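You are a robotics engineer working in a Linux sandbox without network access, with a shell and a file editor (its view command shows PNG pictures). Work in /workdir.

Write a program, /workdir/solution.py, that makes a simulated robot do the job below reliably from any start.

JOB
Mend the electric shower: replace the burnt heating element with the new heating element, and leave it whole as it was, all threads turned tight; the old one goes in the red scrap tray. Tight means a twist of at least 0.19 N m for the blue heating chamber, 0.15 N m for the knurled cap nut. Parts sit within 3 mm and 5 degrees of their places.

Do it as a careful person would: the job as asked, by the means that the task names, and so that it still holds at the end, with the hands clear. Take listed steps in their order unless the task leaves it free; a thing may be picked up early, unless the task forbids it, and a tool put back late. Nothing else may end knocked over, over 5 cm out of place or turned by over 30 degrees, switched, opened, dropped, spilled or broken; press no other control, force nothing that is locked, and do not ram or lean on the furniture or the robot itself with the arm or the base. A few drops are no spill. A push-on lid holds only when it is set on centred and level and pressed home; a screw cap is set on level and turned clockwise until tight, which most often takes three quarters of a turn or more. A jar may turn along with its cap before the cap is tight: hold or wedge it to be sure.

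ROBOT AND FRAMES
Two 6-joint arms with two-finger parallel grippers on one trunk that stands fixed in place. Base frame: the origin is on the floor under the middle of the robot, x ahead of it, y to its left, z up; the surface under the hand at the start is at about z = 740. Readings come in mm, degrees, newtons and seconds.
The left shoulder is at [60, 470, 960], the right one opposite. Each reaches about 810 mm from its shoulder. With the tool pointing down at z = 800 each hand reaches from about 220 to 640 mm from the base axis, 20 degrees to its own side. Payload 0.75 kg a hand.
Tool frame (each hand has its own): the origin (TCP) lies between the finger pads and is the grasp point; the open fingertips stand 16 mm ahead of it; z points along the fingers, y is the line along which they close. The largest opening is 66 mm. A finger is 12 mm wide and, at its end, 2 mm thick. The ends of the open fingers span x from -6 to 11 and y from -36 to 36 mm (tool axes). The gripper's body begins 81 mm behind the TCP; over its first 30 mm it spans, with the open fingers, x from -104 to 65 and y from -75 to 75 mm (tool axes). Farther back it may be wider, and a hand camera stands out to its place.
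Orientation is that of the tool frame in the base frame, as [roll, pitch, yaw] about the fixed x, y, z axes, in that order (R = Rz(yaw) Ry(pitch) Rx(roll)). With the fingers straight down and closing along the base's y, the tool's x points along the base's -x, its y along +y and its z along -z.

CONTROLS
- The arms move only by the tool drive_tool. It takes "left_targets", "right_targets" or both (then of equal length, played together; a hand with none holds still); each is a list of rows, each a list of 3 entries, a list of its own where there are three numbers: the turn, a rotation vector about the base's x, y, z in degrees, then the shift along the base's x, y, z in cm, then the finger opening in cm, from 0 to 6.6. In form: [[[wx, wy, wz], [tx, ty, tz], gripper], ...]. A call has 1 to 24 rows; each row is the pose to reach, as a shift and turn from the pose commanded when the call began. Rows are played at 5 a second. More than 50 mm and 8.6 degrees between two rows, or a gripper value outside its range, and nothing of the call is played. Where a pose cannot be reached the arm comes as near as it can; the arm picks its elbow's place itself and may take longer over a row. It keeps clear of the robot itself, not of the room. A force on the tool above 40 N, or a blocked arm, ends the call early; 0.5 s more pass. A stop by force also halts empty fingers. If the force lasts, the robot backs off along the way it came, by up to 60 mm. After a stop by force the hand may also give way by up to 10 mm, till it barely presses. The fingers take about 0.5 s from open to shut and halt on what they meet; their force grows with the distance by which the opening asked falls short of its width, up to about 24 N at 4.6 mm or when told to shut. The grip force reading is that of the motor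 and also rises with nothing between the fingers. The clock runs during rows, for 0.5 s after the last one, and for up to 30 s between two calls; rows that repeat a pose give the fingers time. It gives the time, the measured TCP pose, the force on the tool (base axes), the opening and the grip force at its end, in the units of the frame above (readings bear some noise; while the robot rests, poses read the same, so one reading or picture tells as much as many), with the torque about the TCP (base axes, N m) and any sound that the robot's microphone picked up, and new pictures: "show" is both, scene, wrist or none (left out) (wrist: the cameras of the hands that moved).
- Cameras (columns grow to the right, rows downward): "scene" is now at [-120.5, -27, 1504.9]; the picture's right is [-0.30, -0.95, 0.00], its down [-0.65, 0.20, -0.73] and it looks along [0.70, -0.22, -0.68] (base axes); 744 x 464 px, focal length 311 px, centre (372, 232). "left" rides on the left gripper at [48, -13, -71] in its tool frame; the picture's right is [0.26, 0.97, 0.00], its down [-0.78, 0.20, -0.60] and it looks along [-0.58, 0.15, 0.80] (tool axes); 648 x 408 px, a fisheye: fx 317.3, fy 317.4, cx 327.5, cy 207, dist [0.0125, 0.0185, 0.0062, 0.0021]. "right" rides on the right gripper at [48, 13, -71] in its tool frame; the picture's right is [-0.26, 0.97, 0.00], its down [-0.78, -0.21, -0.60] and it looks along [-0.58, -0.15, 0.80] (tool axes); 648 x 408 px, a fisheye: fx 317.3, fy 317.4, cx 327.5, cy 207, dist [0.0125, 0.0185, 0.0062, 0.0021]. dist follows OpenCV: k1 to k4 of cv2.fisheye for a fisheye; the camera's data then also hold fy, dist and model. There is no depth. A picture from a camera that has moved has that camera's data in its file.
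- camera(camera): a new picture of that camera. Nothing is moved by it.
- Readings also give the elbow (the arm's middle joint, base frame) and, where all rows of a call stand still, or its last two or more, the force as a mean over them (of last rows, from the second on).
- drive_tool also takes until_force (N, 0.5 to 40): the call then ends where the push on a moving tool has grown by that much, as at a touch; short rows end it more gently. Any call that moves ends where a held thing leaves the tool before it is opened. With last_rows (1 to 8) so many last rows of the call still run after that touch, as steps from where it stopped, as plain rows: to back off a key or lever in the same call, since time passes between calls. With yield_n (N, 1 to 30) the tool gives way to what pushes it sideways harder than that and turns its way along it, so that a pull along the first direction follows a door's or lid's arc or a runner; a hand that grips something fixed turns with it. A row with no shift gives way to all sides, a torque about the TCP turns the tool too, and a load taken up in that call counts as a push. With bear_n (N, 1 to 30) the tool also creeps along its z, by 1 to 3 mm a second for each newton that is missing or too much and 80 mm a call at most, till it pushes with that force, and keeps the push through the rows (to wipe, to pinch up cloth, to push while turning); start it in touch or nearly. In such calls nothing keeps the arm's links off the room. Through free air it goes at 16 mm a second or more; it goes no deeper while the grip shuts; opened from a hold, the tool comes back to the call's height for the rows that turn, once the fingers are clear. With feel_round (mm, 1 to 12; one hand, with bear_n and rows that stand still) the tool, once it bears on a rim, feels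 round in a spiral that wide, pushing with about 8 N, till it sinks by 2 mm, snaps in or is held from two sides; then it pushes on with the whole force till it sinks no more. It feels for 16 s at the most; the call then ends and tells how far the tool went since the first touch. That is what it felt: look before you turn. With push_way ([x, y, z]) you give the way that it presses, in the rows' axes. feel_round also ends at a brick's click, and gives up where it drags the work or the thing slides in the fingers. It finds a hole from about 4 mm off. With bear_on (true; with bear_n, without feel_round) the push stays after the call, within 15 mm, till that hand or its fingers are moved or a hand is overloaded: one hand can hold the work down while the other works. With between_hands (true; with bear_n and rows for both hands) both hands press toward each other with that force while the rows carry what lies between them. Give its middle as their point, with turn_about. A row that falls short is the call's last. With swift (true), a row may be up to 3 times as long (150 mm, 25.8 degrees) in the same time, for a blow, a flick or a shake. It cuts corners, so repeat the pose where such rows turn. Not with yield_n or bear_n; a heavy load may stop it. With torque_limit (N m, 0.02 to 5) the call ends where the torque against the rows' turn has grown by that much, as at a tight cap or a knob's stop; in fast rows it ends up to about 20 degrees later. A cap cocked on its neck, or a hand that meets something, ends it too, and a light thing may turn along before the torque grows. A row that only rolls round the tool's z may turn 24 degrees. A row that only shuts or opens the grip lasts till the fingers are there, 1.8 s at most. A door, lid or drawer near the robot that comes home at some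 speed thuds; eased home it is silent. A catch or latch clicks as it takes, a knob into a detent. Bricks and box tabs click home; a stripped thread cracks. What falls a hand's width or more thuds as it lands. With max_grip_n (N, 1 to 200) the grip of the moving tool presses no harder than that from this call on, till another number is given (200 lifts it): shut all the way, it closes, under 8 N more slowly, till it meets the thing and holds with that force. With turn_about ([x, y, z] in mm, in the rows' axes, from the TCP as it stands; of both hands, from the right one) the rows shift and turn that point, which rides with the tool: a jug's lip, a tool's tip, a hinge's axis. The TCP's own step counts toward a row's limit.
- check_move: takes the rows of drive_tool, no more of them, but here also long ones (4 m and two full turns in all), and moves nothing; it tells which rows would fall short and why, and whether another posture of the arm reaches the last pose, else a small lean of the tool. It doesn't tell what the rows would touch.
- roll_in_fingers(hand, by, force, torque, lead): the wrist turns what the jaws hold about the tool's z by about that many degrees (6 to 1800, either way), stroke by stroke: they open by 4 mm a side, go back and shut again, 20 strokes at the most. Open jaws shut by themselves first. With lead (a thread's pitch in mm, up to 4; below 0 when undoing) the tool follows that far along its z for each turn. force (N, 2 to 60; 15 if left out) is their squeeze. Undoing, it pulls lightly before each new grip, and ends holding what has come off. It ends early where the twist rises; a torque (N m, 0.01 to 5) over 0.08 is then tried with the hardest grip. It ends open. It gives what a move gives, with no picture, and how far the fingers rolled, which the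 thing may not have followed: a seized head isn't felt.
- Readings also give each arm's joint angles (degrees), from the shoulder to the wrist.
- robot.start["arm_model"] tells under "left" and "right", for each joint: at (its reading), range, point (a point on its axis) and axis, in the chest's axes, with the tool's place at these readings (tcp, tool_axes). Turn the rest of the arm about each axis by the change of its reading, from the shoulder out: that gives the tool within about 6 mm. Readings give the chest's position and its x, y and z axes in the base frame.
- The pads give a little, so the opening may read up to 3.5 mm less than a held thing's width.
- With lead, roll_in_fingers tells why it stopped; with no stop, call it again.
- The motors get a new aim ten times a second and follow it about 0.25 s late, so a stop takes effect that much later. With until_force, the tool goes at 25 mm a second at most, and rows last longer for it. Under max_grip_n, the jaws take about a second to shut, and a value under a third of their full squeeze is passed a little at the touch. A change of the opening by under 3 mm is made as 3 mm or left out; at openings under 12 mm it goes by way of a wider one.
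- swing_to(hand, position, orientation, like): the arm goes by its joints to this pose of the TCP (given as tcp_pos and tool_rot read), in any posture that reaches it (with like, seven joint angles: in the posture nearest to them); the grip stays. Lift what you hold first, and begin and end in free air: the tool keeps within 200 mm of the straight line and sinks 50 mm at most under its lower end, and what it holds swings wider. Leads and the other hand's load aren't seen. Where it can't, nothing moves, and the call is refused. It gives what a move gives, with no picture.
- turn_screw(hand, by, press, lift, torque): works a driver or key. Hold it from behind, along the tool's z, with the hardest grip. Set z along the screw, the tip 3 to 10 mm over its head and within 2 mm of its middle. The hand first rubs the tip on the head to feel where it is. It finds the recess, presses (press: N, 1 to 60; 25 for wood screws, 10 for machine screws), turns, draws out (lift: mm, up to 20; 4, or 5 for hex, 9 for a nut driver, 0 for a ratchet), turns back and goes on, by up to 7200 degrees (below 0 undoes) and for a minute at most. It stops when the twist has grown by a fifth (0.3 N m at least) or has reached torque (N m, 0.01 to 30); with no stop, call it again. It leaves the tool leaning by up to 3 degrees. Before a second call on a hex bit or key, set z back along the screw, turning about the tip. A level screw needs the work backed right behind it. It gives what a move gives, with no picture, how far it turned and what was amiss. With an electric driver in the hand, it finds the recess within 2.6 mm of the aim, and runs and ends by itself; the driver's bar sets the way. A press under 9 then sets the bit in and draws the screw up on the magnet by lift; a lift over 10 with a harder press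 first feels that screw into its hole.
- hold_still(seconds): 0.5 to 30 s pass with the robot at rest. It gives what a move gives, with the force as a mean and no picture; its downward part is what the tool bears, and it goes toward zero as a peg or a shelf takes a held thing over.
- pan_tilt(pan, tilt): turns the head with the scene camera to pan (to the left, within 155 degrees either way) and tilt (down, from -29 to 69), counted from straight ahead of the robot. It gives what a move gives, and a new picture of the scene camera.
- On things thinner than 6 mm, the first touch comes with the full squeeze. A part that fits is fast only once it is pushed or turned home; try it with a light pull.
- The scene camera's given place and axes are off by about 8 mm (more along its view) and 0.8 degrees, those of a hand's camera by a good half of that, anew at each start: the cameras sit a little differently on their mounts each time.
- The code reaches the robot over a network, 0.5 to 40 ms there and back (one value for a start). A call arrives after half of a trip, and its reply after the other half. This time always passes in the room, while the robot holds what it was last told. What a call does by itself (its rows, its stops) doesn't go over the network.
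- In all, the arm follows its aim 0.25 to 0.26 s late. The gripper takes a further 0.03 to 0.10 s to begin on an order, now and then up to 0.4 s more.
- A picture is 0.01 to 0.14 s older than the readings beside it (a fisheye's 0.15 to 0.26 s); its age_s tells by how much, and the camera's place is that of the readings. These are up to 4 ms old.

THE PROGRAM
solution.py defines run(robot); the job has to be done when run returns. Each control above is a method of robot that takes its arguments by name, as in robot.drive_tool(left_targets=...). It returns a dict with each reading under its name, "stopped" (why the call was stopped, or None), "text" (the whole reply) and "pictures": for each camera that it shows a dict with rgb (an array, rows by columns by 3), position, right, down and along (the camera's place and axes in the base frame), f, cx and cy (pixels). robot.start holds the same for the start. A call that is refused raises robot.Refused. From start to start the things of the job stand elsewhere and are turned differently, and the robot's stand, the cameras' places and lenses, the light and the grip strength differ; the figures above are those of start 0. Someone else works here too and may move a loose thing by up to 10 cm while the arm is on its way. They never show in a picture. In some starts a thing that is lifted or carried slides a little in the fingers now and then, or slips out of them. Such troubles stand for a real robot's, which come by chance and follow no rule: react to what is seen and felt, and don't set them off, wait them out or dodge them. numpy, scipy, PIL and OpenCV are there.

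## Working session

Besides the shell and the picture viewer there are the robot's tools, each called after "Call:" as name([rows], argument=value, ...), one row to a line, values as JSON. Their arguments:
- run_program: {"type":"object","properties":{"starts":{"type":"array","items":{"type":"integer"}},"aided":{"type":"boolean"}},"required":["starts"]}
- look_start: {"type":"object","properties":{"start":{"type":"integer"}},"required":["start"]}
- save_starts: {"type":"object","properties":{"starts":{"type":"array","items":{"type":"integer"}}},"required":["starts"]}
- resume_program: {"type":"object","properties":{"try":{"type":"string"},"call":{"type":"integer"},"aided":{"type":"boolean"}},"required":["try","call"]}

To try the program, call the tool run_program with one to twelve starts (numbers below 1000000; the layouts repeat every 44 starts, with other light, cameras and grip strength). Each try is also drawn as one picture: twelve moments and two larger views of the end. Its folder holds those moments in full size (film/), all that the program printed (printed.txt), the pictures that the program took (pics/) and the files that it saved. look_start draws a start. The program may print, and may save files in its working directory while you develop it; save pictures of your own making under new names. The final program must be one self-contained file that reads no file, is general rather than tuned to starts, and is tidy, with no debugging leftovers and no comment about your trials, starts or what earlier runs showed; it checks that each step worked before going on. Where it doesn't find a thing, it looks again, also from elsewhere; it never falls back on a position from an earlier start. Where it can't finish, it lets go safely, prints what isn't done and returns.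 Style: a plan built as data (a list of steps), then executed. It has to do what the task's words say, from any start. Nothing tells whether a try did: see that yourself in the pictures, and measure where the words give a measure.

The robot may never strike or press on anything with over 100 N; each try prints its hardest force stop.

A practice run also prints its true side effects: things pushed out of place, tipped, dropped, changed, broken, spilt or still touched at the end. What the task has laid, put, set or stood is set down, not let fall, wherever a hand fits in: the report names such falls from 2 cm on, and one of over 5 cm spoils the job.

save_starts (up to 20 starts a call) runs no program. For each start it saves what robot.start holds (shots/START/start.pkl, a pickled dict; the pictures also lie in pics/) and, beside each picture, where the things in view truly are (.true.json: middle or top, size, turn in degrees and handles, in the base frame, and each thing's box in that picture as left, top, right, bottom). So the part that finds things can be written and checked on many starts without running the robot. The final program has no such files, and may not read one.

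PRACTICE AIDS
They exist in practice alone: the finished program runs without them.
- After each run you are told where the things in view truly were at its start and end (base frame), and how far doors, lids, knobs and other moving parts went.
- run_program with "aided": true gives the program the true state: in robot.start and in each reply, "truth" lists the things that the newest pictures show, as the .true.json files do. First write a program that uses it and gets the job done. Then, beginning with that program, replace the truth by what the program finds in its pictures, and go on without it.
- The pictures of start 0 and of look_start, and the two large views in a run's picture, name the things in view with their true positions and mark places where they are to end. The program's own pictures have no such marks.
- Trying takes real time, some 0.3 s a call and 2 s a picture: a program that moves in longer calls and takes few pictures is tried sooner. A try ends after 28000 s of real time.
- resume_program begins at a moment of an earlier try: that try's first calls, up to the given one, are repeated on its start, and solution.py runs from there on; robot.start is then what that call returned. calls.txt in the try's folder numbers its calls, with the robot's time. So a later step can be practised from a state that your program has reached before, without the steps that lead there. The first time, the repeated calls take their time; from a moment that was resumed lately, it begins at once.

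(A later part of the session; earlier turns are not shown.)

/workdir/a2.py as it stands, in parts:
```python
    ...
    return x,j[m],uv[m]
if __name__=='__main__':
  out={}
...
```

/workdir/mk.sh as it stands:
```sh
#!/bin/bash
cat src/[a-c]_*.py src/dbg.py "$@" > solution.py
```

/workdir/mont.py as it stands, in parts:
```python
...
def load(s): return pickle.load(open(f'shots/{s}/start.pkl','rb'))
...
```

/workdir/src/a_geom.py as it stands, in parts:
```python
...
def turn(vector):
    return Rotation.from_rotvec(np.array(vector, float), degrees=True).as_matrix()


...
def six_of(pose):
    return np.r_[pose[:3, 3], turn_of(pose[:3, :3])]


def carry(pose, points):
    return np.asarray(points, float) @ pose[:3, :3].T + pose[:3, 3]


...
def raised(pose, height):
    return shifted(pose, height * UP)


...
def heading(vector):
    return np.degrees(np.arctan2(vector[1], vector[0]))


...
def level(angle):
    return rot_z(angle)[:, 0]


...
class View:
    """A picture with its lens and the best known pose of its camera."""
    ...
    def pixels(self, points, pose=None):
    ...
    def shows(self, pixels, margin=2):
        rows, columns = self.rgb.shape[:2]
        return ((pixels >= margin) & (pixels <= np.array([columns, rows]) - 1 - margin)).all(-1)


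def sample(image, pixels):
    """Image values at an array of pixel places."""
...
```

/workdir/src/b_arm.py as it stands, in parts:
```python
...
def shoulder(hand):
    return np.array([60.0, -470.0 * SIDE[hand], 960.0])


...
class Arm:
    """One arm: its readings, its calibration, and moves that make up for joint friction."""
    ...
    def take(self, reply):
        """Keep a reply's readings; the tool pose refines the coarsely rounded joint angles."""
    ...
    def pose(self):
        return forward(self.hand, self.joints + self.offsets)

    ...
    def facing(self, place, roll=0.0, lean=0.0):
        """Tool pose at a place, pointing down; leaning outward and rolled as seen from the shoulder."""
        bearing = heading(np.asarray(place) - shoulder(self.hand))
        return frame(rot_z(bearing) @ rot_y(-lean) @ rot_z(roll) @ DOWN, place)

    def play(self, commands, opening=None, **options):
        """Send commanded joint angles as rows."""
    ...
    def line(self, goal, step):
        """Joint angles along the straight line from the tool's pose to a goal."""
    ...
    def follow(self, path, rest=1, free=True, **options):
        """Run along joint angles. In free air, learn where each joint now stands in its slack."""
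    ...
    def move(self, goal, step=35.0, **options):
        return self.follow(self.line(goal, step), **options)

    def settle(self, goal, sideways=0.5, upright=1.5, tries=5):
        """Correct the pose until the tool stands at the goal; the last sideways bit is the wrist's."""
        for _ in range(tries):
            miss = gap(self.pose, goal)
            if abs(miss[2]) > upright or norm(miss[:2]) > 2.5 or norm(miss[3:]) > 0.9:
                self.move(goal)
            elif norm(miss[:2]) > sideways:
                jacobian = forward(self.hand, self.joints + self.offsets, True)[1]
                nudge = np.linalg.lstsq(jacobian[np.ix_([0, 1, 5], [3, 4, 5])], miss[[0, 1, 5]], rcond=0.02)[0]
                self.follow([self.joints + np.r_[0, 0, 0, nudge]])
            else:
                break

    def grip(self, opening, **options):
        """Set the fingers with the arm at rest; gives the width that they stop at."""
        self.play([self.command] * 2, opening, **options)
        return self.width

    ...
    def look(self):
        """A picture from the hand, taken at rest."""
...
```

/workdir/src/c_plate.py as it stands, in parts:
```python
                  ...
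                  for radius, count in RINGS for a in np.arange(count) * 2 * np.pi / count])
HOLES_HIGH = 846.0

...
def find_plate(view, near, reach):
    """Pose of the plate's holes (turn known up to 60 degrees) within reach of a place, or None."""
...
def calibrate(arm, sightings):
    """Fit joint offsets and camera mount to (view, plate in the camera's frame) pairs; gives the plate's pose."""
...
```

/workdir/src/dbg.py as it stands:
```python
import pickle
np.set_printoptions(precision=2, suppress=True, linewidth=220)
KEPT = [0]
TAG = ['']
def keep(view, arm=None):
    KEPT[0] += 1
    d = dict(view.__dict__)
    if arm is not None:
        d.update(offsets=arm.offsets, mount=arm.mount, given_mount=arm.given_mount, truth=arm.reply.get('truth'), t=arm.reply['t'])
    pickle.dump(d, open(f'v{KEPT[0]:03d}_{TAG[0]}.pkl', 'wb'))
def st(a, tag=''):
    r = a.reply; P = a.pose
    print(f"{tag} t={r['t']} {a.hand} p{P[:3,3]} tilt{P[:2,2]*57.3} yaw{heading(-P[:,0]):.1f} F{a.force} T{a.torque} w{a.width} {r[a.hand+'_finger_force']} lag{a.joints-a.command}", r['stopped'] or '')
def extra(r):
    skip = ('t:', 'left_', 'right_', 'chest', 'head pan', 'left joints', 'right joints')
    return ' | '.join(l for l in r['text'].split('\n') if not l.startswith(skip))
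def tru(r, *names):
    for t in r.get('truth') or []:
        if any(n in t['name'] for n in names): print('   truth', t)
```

```bash
cd /workdir; cat > tools.py <<'E'
import sys,glob,os,importlib.util
src=''.join(open(f).read() for f in sorted(glob.glob('/workdir/src/[a-z]_*.py')))+open('/workdir/src/dbg.py').read()
exec(src)
def lv(f):
    d=pickle.load(open(f,'rb')); v=View.__new__(View); v.__dict__.update(d); v.file=f; return v
def lvs(pat): return [lv(f) for f in sorted(glob.glob(pat))]
def circ(r,z,n=120):
    a=np.arange(n)*2*np.pi/n; return np.c_[r*np.cos(a),r*np.sin(a),np.full(n,float(z))]
def rzmap(items,rs,zs,n=120):
    """items: (view, pose of the axis frame)"""
    M=np.zeros((len(zs),len(rs)));W=M.copy()
    a=np.arange(n)*2*np.pi/n
    for v,P in items:
        g=cv2.GaussianBlur(np.log(v.rgb.astype(np.float32)+20),(0,0),0.7)
        X=np.stack([rs[None,:,None]*np.cos(a)+0*zs[:,None,None],rs[None,:,None]*np.sin(a)+0*zs[:,None,None],zs[:,None,None]+0*rs[None,:,None]+0*a],-1)
        uv=v.pixels(carry(P,X)); t=np.roll(uv,-1,2)-np.roll(uv,1,2); nn=np.stack([t[...,1],-t[...,0]],-1); nn/=norm(nn,axis=-1,keepdims=True)+1e-9
        d=sample(g,uv+nn*0.7)-sample(g,uv-nn*0.7); d=ndimage.uniform_filter1d(d,7,axis=2,mode='wrap')
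        ok=v.shows(uv); M+=(np.minimum(np.abs(d).max(-1),0.06)*ok).sum(2); W+=ok.sum(2)
    return M/np.maximum(W,1)
def showrz(M,rs,zs,out='m.png',k=3):
    im=cv2.applyColorMap(np.uint8(255*np.clip((M-np.percentile(M,20))/(M.max()-np.percentile(M,20)),0,1))[::-1],cv2.COLORMAP_TURBO); im=cv2.resize(im,None,fx=k,fy=k,interpolation=0)
    for r in np.arange(np.ceil(rs[0]/5)*5,rs[-1],5): x=int((r-rs[0])/(rs[1]-rs[0])*k); cv2.putText(im,str(int(r)),(x-6,12),0,0.4,(255,255,255)); cv2.line(im,(x,14),(x,20),(255,255,255))
    for z in np.arange(np.ceil(zs[0]/5)*5,zs[-1],5): y=int((zs[-1]-z)/(zs[1]-zs[0])*k); cv2.putText(im,str(int(z)),(8,y+4),0,0.4,(255,255,255)); cv2.line(im,(0,y),(6,y),(255,255,255))
    cv2.imwrite(out,im)
    mx=(M==ndimage.maximum_filter(M,9)); pk=sorted([(M[i,j],rs[j],zs[i]) for i,j in zip(*np.nonzero(mx))],reverse=True)[:16]
    print(' '.join(f'(r{r:.1f} z{z:.1f} {m:.3f})' for m,r,z in pk))
def draw(v,sets=(),k=1.0,crop=None,flip=True,label=None):
    im=v.rgb[:,:,::-1].copy(); o=np.zeros(2)
    if crop is not None:
        c,h=crop; x0=int(np.clip(c[0]-h,0,im.shape[1]-2*h)); y0=int(np.clip(c[1]-h,0,im.shape[0]-2*h)); im=im[y0:y0+2*h,x0:x0+2*h]; o=np.array([x0,y0])
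    im=cv2.resize(im,None,fx=k,fy=k,interpolation=cv2.INTER_CUBIC if k>=1 else cv2.INTER_AREA)
    for i,X in enumerate(sets):
        X=np.asarray(X); uv=v.pixels(X) if X.shape[-1]==3 else X
        for p in (uv.reshape(-1,2)-o+0.5)*k-0.5:
            if np.abs(p).max()<1e4: cv2.circle(im,(int(round(p[0]*16)),int(round(p[1]*16))),14,[(0,255,0),(0,0,255),(255,0,255),(255,255,0),(0,255,255)][i%5],-1,cv2.LINE_AA,4)
    if flip and v.dist is not None: im=im[::-1,::-1].copy()
    cv2.putText(im,label or os.path.basename(getattr(v,'file','    '))[:-4],(4,14),0,0.5,(0,255,255),1)
    return im
def grid(ims,cols=2,out='m.png'):
    H=max(i.shape[0] for i in ims);W=max(i.shape[1] for i in ims)
    ims=[cv2.copyMakeBorder(i,0,H-i.shape[0],0,W-i.shape[1],0) for i in ims]
    while len(ims)%cols: ims.append(ims[0]*0)
    cv2.imwrite(out,np.vstack([np.hstack(ims[i:i+cols]) for i in range(0,len(ims),cols)]))
if __name__=='__main__':
    grid([draw(lv(f),k=float(sys.argv[2])) for f in sys.argv[3:]],int(sys.argv[1]))
E
cat > a5.py <<'E'
from tools import *
it=[]
for run,c in (('009_start0',(425,45)),('009_start4',(425,145))):
    for v in lvs(f'runs/{run}/v*.pkl'): it.append((v,find_plate(v,np.r_[c,846],30)))
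for f in sorted(glob.glob('runs/005_start0/p00[6-9]*.pkl')):
    v=View(pickle.load(open(f,'rb'))); p=find_plate(v,np.r_[425,45,846],30); print(f,p is not None)
    if p is not None: it+= [(v,p)]*3
rs=np.arange(10,70,0.25); zs=np.arange(-35,40,0.25)
showrz(rzmap(it,rs,zs),rs,zs)
E
python3 a5.py
python3 - <<'E'
import re
s=open('/workdir/src/b_arm.py').read()
s=s.replace('sideways=0.5, upright=1.5, tries=5','sideways=0.9, upright=1.5, tries=8')
open('/workdir/src/b_arm.py','w').write(s)
E
cat > e7.py <<'E'
def startup(robot):
    a=Arm(robot,'left')
    T={t['name']:t for t in robot.start['truth']}
    c=np.r_[T['knurled cap nut']['centre'][:2],HOLES_HIGH]
    S=[]
    for z,roll,lean,side in ((935,0,0,0),(925,-75,0,0),(925,75,0,0),(925,0,15,0),(925,0,0,18),(925,0,0,-18),(910,0,0,0)):
        G=a.facing(np.r_[c[:2],z],roll,lean); G[:3,:3]=turn(level(heading(c-shoulder('left')))*side)@G[:3,:3]
        a.move(G); v=a.look(); p=find_plate(v,c,30); S.append((v,inv(v.pose)@p))
    P=calibrate(a,S); print(six_of(P))
    return a,P
def save(a,**k): pickle.dump(dict(offsets=a.offsets,mount=a.mount,given_mount=a.given_mount,command=a.command,opening=a.opening,**k),open('/workdir/state.pkl' if 0 else 'state.pkl','wb'))
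def run(robot):
    a,P=startup(robot)
    G=a.facing(P[:3,3]+[0,0,55]); a.move(G); a.settle(G); st(a,'over')
    G=a.facing(P[:3,3]+[0,0,32]); a.move(G,step=8); a.settle(G); st(a,'at')
    TAG[0]='nut'; a.look()
    for i in range(5):
        r=a.take(robot.roll_in_fingers(hand='left',by=-360,force=30,lead=-1.5)); st(a,'roll'); print(extra(r)); a.look(); tru(a.reply,'nut')
        if a.width<38: break
    save(a,P=P)
E
./mk.sh e7.py
```

```text
runs/005_start0/p006_sh.pkl True
runs/005_start0/p007_sh.pkl True
runs/005_start0/p008_sh.pkl True
runs/005_start0/p009_sh.pkl False
(r57.2 z-5.5 0.056) (r16.0 z30.5 0.050) (r17.0 z28.2 0.050) (r46.0 z0.0 0.049) (r44.2 z-0.5 0.049) (r17.2 z25.8 0.046) (r38.0 z0.0 0.042) (r29.8 z0.5 0.042) (r36.0 z0.2 0.041) (r21.0 z13.5 0.041) (r14.2 z14.5 0.039) (r14.0 z11.2 0.038) (r10.0 z-11.0 0.036) (r10.0 z-5.5 0.035) (r10.0 z-14.8 0.035) (r13.0 z6.0 0.035)
```

View /workdir/m.png

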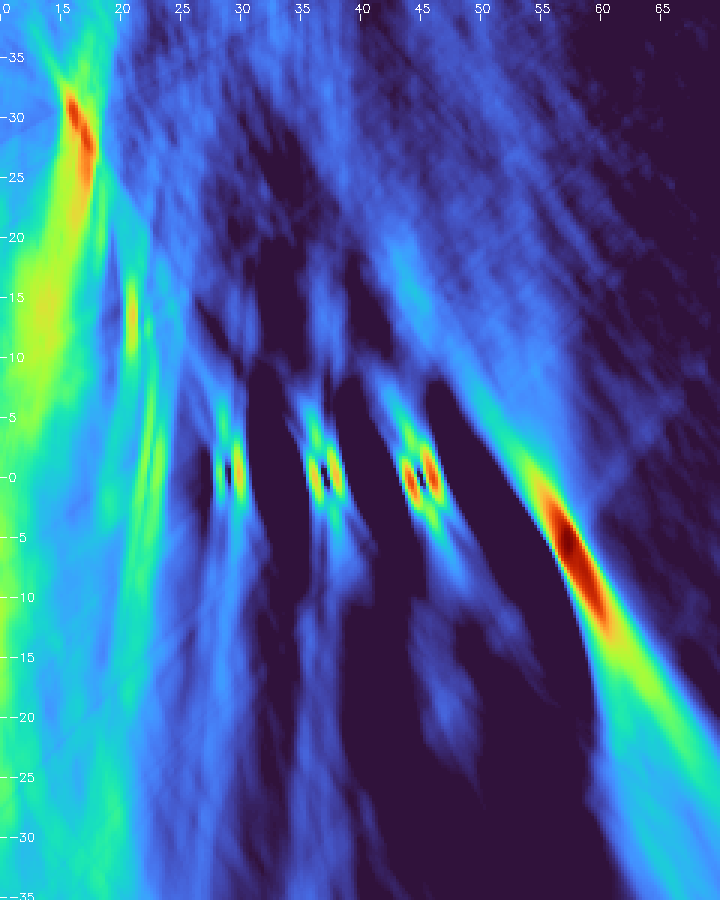

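Call:
run_program(starts=[4], aided=true)

```text
start 4: the program ran to its end; ended at 231 s after 49 calls; force stops 0; side effects: none; picture: runs/011_start4/film.png
truly, at the start (base frame, mm): grey spray plate middle [425.0, 145.0, 840.0], turned -90.0 degrees; new heating element middle [314.0, 136.0, 749.0], turned 166.0 degrees; knurled cap nut middle [425.0, 145.0, 868.0], turned -90.0 degrees; scrap top [356.0, -16.0, 744.0], turned 148.0 degrees; red scrap tray middle [356.0, -16.0, 752.0], turned 148.0 degrees; notched timber block middle [310.0, -300.0, 765.0], turned -86.0 degrees; red grommet middle [480.0, -260.0, 749.0], turned -90.0 degrees
truly, at the end (base frame, mm): grey spray plate middle [424.0, 145.0, 840.0], turned -169.0 degrees; new heating element middle [314.0, 136.0, 749.0], turned 166.0 degrees; knurled cap nut middle [425.0, 145.0, 874.0], turned -4.0 degrees; scrap top [356.0, -16.0, 744.0], turned 148.0 degrees; red scrap tray middle [356.0, -16.0, 752.0], turned 148.0 degrees; leaflet middle [713.0, 194.0, 873.0], turned -96.0 degrees; notched timber block middle [310.0, -300.0, 765.0], turned -86.0 degrees; red grommet middle [480.0, -260.0, 749.0], turned -90.0 degrees
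cal [ 0.   -0.07 -0.09 -0.49  1.58  2.16 -1.71 -1.74 -0.12  0.01 -0.51 -0.12 -2.96  3.69  0.04  2.18] 1.0889157003762515
[421.16 147.15 846.04   0.     0.     0.37]
over t=31.9 left p[421.39 146.36 899.97] tilt[ 0.02 -0.3 ] yaw-41.8 F[ 0.5 -1.  -1.2] T[ 0.07  0.05 -0.02] w65.9 0.1 lag[ 0.13  2.    0.7  -0.15 -0.12 -0.22] 
at t=34.1 left p[420.46 147.12 877.03] tilt[-0.34 -0.22] yaw-41.8 F[1.3 0.1 0.6] T[ 0.02 -0.03  0.01] w65.9 0.0 lag[ 0.06  0.33 -0.05 -0.15 -0.15  0.18] 
roll t=71.1 left p[420.9  147.58 877.14] tilt[-1.56  0.45] yaw-43.2 F[-0.7  1.2 -0.7] T[-0.04 -0.01  0.01] w51.9 0.0 lag[-0.15  1.22 -1.61  0.17  1.88 -1.52] 
fingers rolled: -360.0 | strokes: 4
   truth {'name': 'knurled cap nut', 'centre': [425.0, 145.0, 869.0], 'size': [36.0, 36.0, 19.0], 'yaw': -90.0, 'tilt': 0, 'foot_top_z': [860.0, 879.0]}
roll t=118.2 left p[421.38 146.94 878.25] tilt[-1.74  0.6 ] yaw-134.3 F[-1.   0.5 -1.2] T[-0.05 -0.02 -0.01] w51.9 0.1 lag[ -0.13   1.44  -2.21   0.17   2.5  -92.61] 
fingers rolled: -360.0 | strokes: 4
   truth {'name': 'knurled cap nut', 'centre': [425.0, 145.0, 871.0], 'size': [36.0, 36.0, 19.0], 'yaw': -90.0, 'tilt': 0, 'foot_top_z': [861.0, 880.0]}
roll t=144.2 left p[421.94 147.31 877.94] tilt[-1.5   0.68] yaw44.5 F[-1.3  1.6 -0.8] T[-0.06 -0.05 -0.01] w51.9 0.1 lag[-0.11  1.41 -2.11 -0.06  2.29 86.29] 
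fingers rolled: -360.0 | strokes: 3
   truth {'name': 'knurled cap nut', 'centre': [425.0, 145.0, 872.0], 'size': [36.0, 36.0, 19.0], 'yaw': -91.0, 'tilt': 0, 'foot_top_z': [863.0, 882.0]}
roll t=187.4 left p[421.12 147.45 873.81] tilt[-1.57  0.97] yaw-46.2 F[ 1.2 -0.3  0.6] T[ 0.05  0.03 -0.03] w52.5 0.1 lag[ 0.01  1.74 -1.84 -0.23  1.94 -4.22] 
fingers rolled: -360.0 | strokes: 3
   truth {'name': 'knurled cap nut', 'centre': [425.0, 145.0, 873.0], 'size': [36.0, 36.0, 19.0], 'yaw': 159.0, 'tilt': 0, 'foot_top_z': [864.0, 883.0]}
roll t=230.7 left p[419.64 147.82 875.29] tilt[-0.94  1.68] yaw-47.5 F[ 1.  -0.7  0.6] T[0.09 0.05 0.01] w63.8 0.0 lag[ 0.48  1.38 -1.51 -1.23  1.98 -4.81] 
fingers rolled: -360.0 | strokes: 4
   truth {'name': 'knurled cap nut', 'centre': [425.0, 145.0, 874.0], 'size': [36.0, 36.0, 19.0], 'yaw': -4.0, 'tilt': 0, 'foot_top_z': [864.0, 884.0]}
```

```bash
cd /workdir; python3 tools.py 3 0.9 runs/011_start4/v00[89]*.pkl runs/011_start4/v01*.pkl; cp m.png m1.png; python3 - <<'E'
import cv2,numpy as np,pickle
ims=[]
for s,(x,y) in ((2,(380,70)),(20,(580,130)),(39,(375,190)),(39,(560,180))):
    im=pickle.load(open(f'/workdir/shots/{s}/start.pkl','rb'))['pictures']['scene']['rgb'][:,:,::-1]
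    y=max(y,80); c=im[y-80:y+80,x-90:x+90]; c=np.uint8(255*(c/255.)**0.6); ims.append(cv2.resize(c,None,fx=2.4,fy=2.4,interpolation=cv2.INTER_CUBIC))
a=cv2.imread('/workdir/m1.png'); b=np.hstack(ims); b=cv2.resize(b,(a.shape[1],b.shape[0]))
cv2.imwrite('/workdir/m.png',np.vstack([a,b]))
E
```

```text
(no output)
```

View /workdir/m.png

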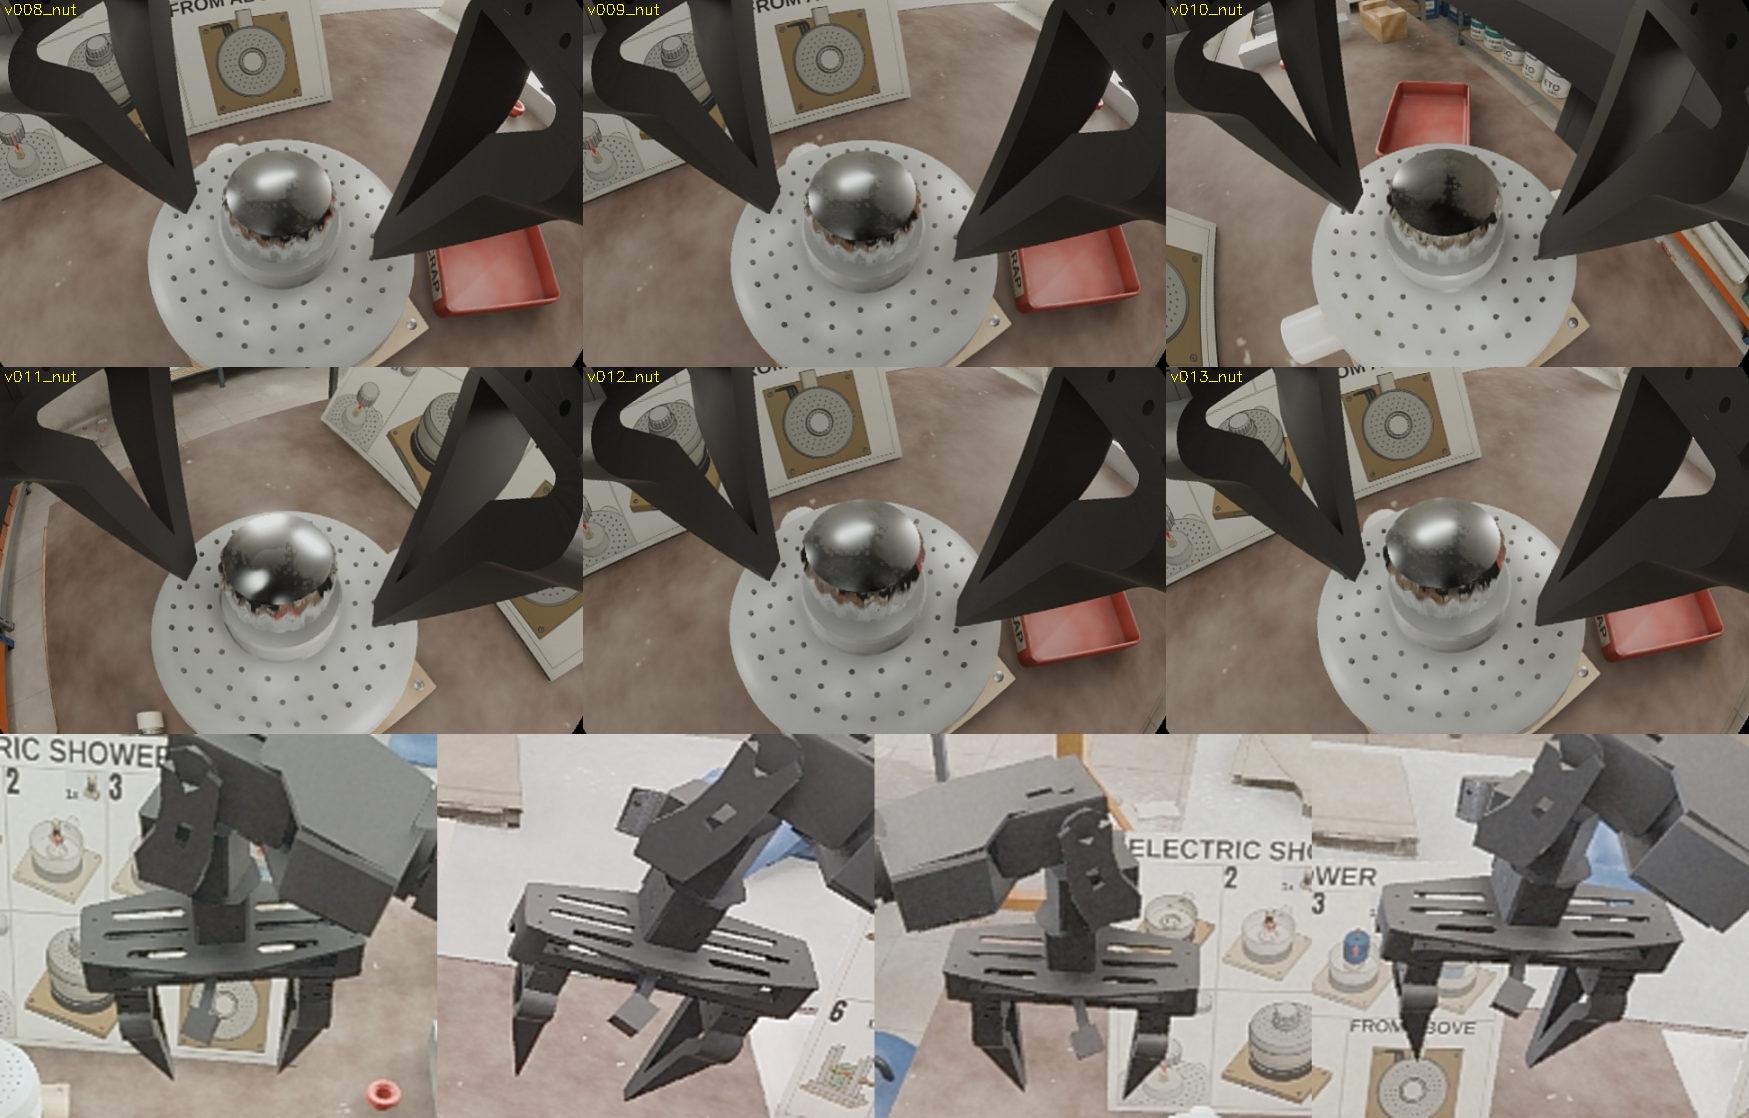

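```bash
cd /workdir; cat >> tools.py <<'E'
def start(s): return pickle.load(open(f'/workdir/shots/{s}/start.pkl','rb'))
def truth(s):
    import json
    T={}
    for c in ('scene','left','right'):
        for t in json.load(open(f'/workdir/shots/{s}/pics/000_{c}.true.json'))['things']: T[t['name']]=t
    return T
def plan_view(v,z=740,x=(150,800),y=(-450,600),res=1.5):
    X=np.stack(np.meshgrid(np.arange(x[1],x[0],-res),np.arange(y[1],y[0],-res),[z],indexing='ij'),-1)[:,:,0]
    uv=v.pixels(X); im=sample(v.rgb,uv)*v.shows(uv)[...,None]; im=im[:,:,::-1].astype(np.uint8).copy()
    for gx in range(200,x[1],100): cv2.putText(im,str(gx),(0,int((x[1]-gx)/res)),0,0.4,(0,255,255))
    for gy in range(-400,y[1],100):
        cv2.putText(im,str(gy),(int((y[1]-gy)/res),10),0,0.4,(0,255,255))
        for gx in range(200,x[1],100): cv2.circle(im,(int((y[1]-gy)/res),int((x[1]-gx)/res)),1,(0,255,255),-1)
    return im
E
python3 - <<'E'
from tools import *
grid([plan_view(View(start(s)['pictures']['scene'])) for s in (4,6,28,39)])
E
```

```text
(no output)
```

View /workdir/m.png

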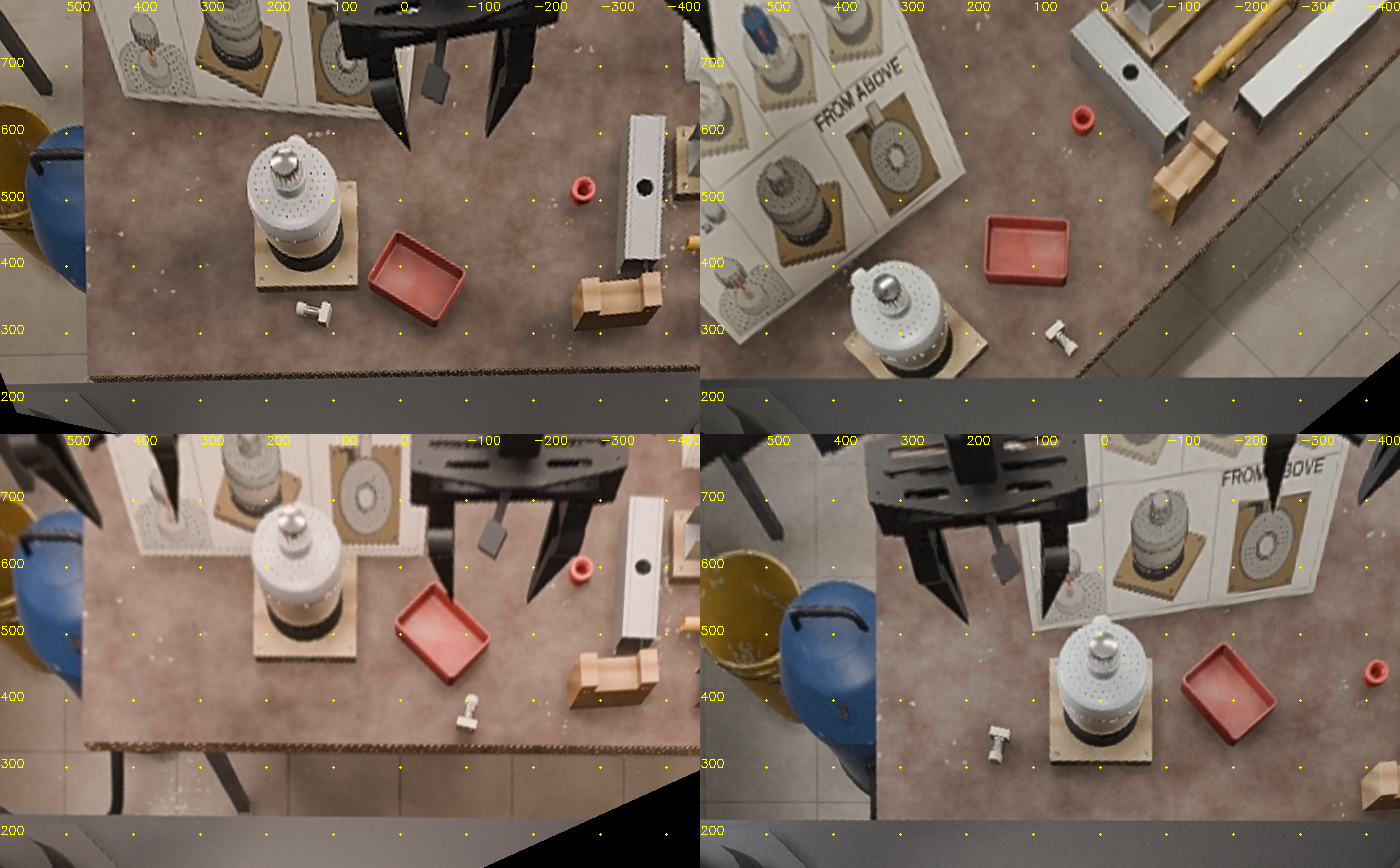

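```bash
cd /workdir; cat >> src/dbg.py <<'E'
class Proxy:
    """Counts calls so that a try can be resumed."""
    def __init__(s, robot): s.robot, s.n, s.start, s.Refused = robot, 0, robot.start, robot.Refused
    def __getattr__(s, name):
        f = getattr(s.robot, name)
        def g(**k):
            r = f(**k); s.n += 1; return r
        return g
def save_state(name, robot, arms, **k):
    pickle.dump(dict(n=robot.n, kept=KEPT[0], arms={a.hand: {x: y for x, y in a.__dict__.items() if x != 'robot'} for a in arms}, **k), open(f'state_{name}.pkl', 'wb'))
    print('STATE', name, 'call', robot.n)
def load_state(path, robot):
    d = pickle.load(open(path, 'rb')); robot.n = d['n']; KEPT[0] = d['kept']
    for h, x in d['arms'].items():
        a = Arm.__new__(Arm); a.__dict__.update(x); a.robot = robot; d[h] = a
    return d
E
sed -i 's/^HOLES_HIGH = 846.0/HOLES_HIGH = 845.0/' src/c_plate.py
cat > ex.py <<'E'
def startup(robot):
    a=Arm(robot,'left')
    T={t['name']:t for t in robot.start['truth']}
    c=np.r_[T['knurled cap nut']['centre'][:2],HOLES_HIGH]
    S=[]
    for z,roll,lean,side in ((935,0,0,0),(925,-75,0,0),(925,75,0,0),(925,0,15,0),(925,0,0,18),(925,0,0,-18),(910,0,0,0)):
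        G=a.facing(np.r_[c[:2],z],roll,lean); G[:3,:3]=turn(level(heading(c-shoulder('left')))*side)@G[:3,:3]
        a.move(G); v=a.look(); p=find_plate(v,c,30); S.append((v,inv(v.pose)@p))
    P=calibrate(a,S); print(six_of(P))
    return a,P
def roll(a,by,step=22,rest=1,**k):
    n=int(abs(by)/step)+1; c=a.command.copy()
    rows=[c+np.r_[0,0,0,0,0,by*(i+1)/n] for i in range(n)]
    return a.play(rows+rows[-1:]*rest,**k)
def unscrew(a,c,z,width,pitch,strokes=8):
    # left J6 rising = counter-clockwise from above
    G=a.facing(np.r_[c[:2],z+25],-150); a.grip(min(66,width+16)); a.move(G); a.settle(G)
    for i in range(strokes):
        G=a.facing(np.r_[c[:2],z+i*pitch*300/360],-150); a.move(G,step=8); a.settle(G); st(a,'at')
        a.grip(0); st(a,'grip'); z0=a.pose[2,3]
        if i==0:
            for j in range(4): roll(a,3); st(a,'  break')
            roll(a,288)
        else: roll(a,300)
        st(a,'rolled'); c0=a.command.copy(); z1=a.pose[2,3]
        a.follow(a.line(raised(a.pose,7),3),free=False); st(a,'pull'); tru(a.reply,'nut','chamber')
        if a.pose[2,3]-z1>4: return True
        a.play([c0]); a.grip(min(66,width+16)); roll(a,-300)
def put(a,xy,z,roll_=0,open_=66):
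    a.move(raised(a.pose,max(0,940-a.pose[2,3])),step=15)
    a.move(a.facing(np.r_[xy,940],roll_)); a.move(a.facing(np.r_[xy,z+15],roll_)); a.look(); 
    for dz in (8,4,0,-3,-6): a.follow(a.line(a.facing(np.r_[xy,z+dz],roll_),4),free=False); st(a,f'put {z+dz}')
    a.grip(open_); st(a,'open'); a.move(raised(a.pose,60)); a.look(); tru(a.reply,'nut','chamber','plate','burnt'); a.move(raised(a.pose,max(0,940-a.pose[2,3])))
E
cat > e8.py <<'E'
def run(robot):
    robot=Proxy(robot)
    a,P=startup(robot); c=P[:3,3]
    save_state('cal',robot,[a],P=P)
    TAG[0]='nut'
    unscrew(a,c,878,36,1.5)
    a.move(raised(a.pose,15),step=5); a.look(); tru(a.reply,'nut')
    put(a,(290,260),760)
    save_state('nut',robot,[a],P=P)
    TAG[0]='plate'
    G=a.facing(np.r_[c[:2],940]); a.move(G); G=a.facing(np.r_[c[:2],890]); a.move(G); a.look()
    G=a.facing(np.r_[c[:2],863]); a.move(G,step=8); a.settle(G); a.grip(0); st(a,'grip')
    for i in range(4): a.move(raised(a.pose,8),step=4); st(a,'lift')
    a.look(); tru(a.reply,'plate')
    put(a,(420,330),863-81)
    TAG[0]='cham'
    for z,r,l in ((940,0,0),(900,0,0),(900,80,0),(900,-80,0),(890,0,25)):
        a.move(a.facing(np.r_[c[:2],z],r,l)); a.look()
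    tru(a.reply,'')
    save_state('plate',robot,[a],P=P)
E
./mk.sh ex.py e8.py
```

```text
(no output)
```

Call:
run_program(starts=[4], aided=true)

```text
start 4: the program ran to its end; ended at 219 s after 161 calls; force stops 0; side effects: none; picture: runs/012_start4/film.png
truly, at the start (base frame, mm): grey spray plate middle [425.0, 145.0, 840.0], turned -90.0 degrees; new heating element middle [314.0, 136.0, 749.0], turned 166.0 degrees; knurled cap nut middle [425.0, 145.0, 868.0], turned -90.0 degrees; scrap top [356.0, -16.0, 744.0], turned 148.0 degrees; red scrap tray middle [356.0, -16.0, 752.0], turned 148.0 degrees; notched timber block middle [310.0, -300.0, 765.0], turned -86.0 degrees; red grommet middle [480.0, -260.0, 749.0], turned -90.0 degrees
truly, at the end (base frame, mm): grey spray plate middle [425.0, 327.0, 758.0], turned -70.0 degrees; new heating element middle [314.0, 136.0, 749.0], turned 166.0 degrees; blue heating chamber middle [425.0, 145.0, 828.0], turned -90.0 degrees; knurled cap nut middle [292.0, 258.0, 750.0], turned 3.0 degrees; scrap top [356.0, -16.0, 744.0], turned 148.0 degrees; red scrap tray middle [356.0, -16.0, 752.0], turned 148.0 degrees; leaflet middle [713.0, 194.0, 873.0], turned -96.0 degrees; notched timber block middle [310.0, -300.0, 765.0], turned -86.0 degrees; red grommet middle [480.0, -260.0, 749.0], turned -90.0 degrees
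.21  0.38 -0.21  0.55  0.64 -0.49] 
put 782 t=190.8 left p[420.07 329.81 782.06] tilt[-0.22 -0.16] yaw-21.2 F[ 0.9 -0.8  0.7] T[-0.03  0.05  0.03] w42.0 29.6 lag[-0.21  0.37 -0.21  0.55  0.53 -0.5 ] 
put 779 t=191.8 left p[420.27 329.67 780.99] tilt[-0.12 -0.2 ] yaw-21.2 F[0.  1.4 8.2] T[-0.25  0.23 -0.03] w42.0 29.6 lag[-0.21  0.08 -0.2   0.56  0.71 -0.5 ] 
put 776 t=192.9 left p[420.48 329.63 780.88] tilt[-0.04 -0.17] yaw-21.2 F[-4.1  1.4 15.5] T[-0.01  0.19 -0.02] w42.0 29.2 lag[-0.18 -0.33 -0.23  0.48  1.09 -0.47] 
open t=195.3 left p[420.66 329.88 781.09] tilt[-0.02 -0.05] yaw-21.3 F[-0.1  0.8 -0.3] T[-0.05 -0.02 -0.01] w65.9 0.1 lag[-0.17 -0.34 -0.27  0.3   1.16 -0.35] 
   truth {'name': 'grey spray plate', 'centre': [425.0, 327.0, 758.0], 'size': [120.0, 120.0, 37.0], 'yaw': -70.0, 'tilt': 0, 'foot_top_z': [740.0, 777.0]}
   truth {'name': 'blue heating chamber', 'centre': [425.0, 145.0, 828.0], 'size': [56.0, 56.0, 80.0], 'yaw': -90.0, 'tilt': 0, 'foot_top_z': [788.0, 868.0]}
   truth {'name': 'knurled cap nut', 'centre': [292.0, 258.0, 750.0], 'size': [36.0, 36.0, 19.0], 'yaw': 3.0, 'tilt': 0, 'foot_top_z': [740.0, 759.0]}
   truth {'name': 'grey spray plate', 'centre': [425.0, 327.0, 758.0], 'size': [120.0, 120.0, 37.0], 'yaw': -70.0, 'tilt': 0, 'foot_top_z': [740.0, 777.0]}
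   truth {'name': 'new heating element', 'centre': [314.0, 136.0, 749.0], 'size': [28.0, 18.0, 46.0], 'yaw': 166.0, 'tilt': 89, 'foot_top_z': [739.0, 758.0]}
   truth {'name': 'blue heating chamber', 'centre': [425.0, 145.0, 828.0], 'size': [56.0, 56.0, 80.0], 'yaw': -90.0, 'tilt': 0, 'foot_top_z': [788.0, 868.0]}
   truth {'name': 'knurled cap nut', 'centre': [292.0, 258.0, 750.0], 'size': [36.0, 36.0, 19.0], 'yaw': 3.0, 'tilt': 0, 'foot_top_z': [740.0, 759.0]}
   truth {'name': 'scrap', 'top': [356.0, -16.0, 744.0], 'size': [79.0, 114.0], 'yaw': 148.0}
   truth {'name': 'red scrap tray', 'centre': [356.0, -16.0, 752.0], 'size': [85.0, 120.0, 24.0], 'yaw': 148.0, 'tilt': 0, 'foot_top_z': [740.0, 764.0]}
   truth {'name': 'leaflet', 'centre': [713.0, 194.0, 873.0], 'size': [420.0, 193.0, 265.0], 'yaw': -96.0, 'tilt': 0, 'foot_top_z': [740.0, 1005.0]}
   truth {'name': 'notched timber block', 'centre': [310.0, -300.0, 765.0], 'size': [108.0, 46.0, 50.0], 'yaw': -86.0, 'tilt': 0, 'foot_top_z': [740.0, 790.0]}
   truth {'name': 'red grommet', 'centre': [480.0, -260.0, 749.0], 'size': [34.0, 34.0, 18.0], 'yaw': -90.0, 'tilt': 0, 'foot_top_z': [740.0, 758.0]}
STATE plate call 161
```

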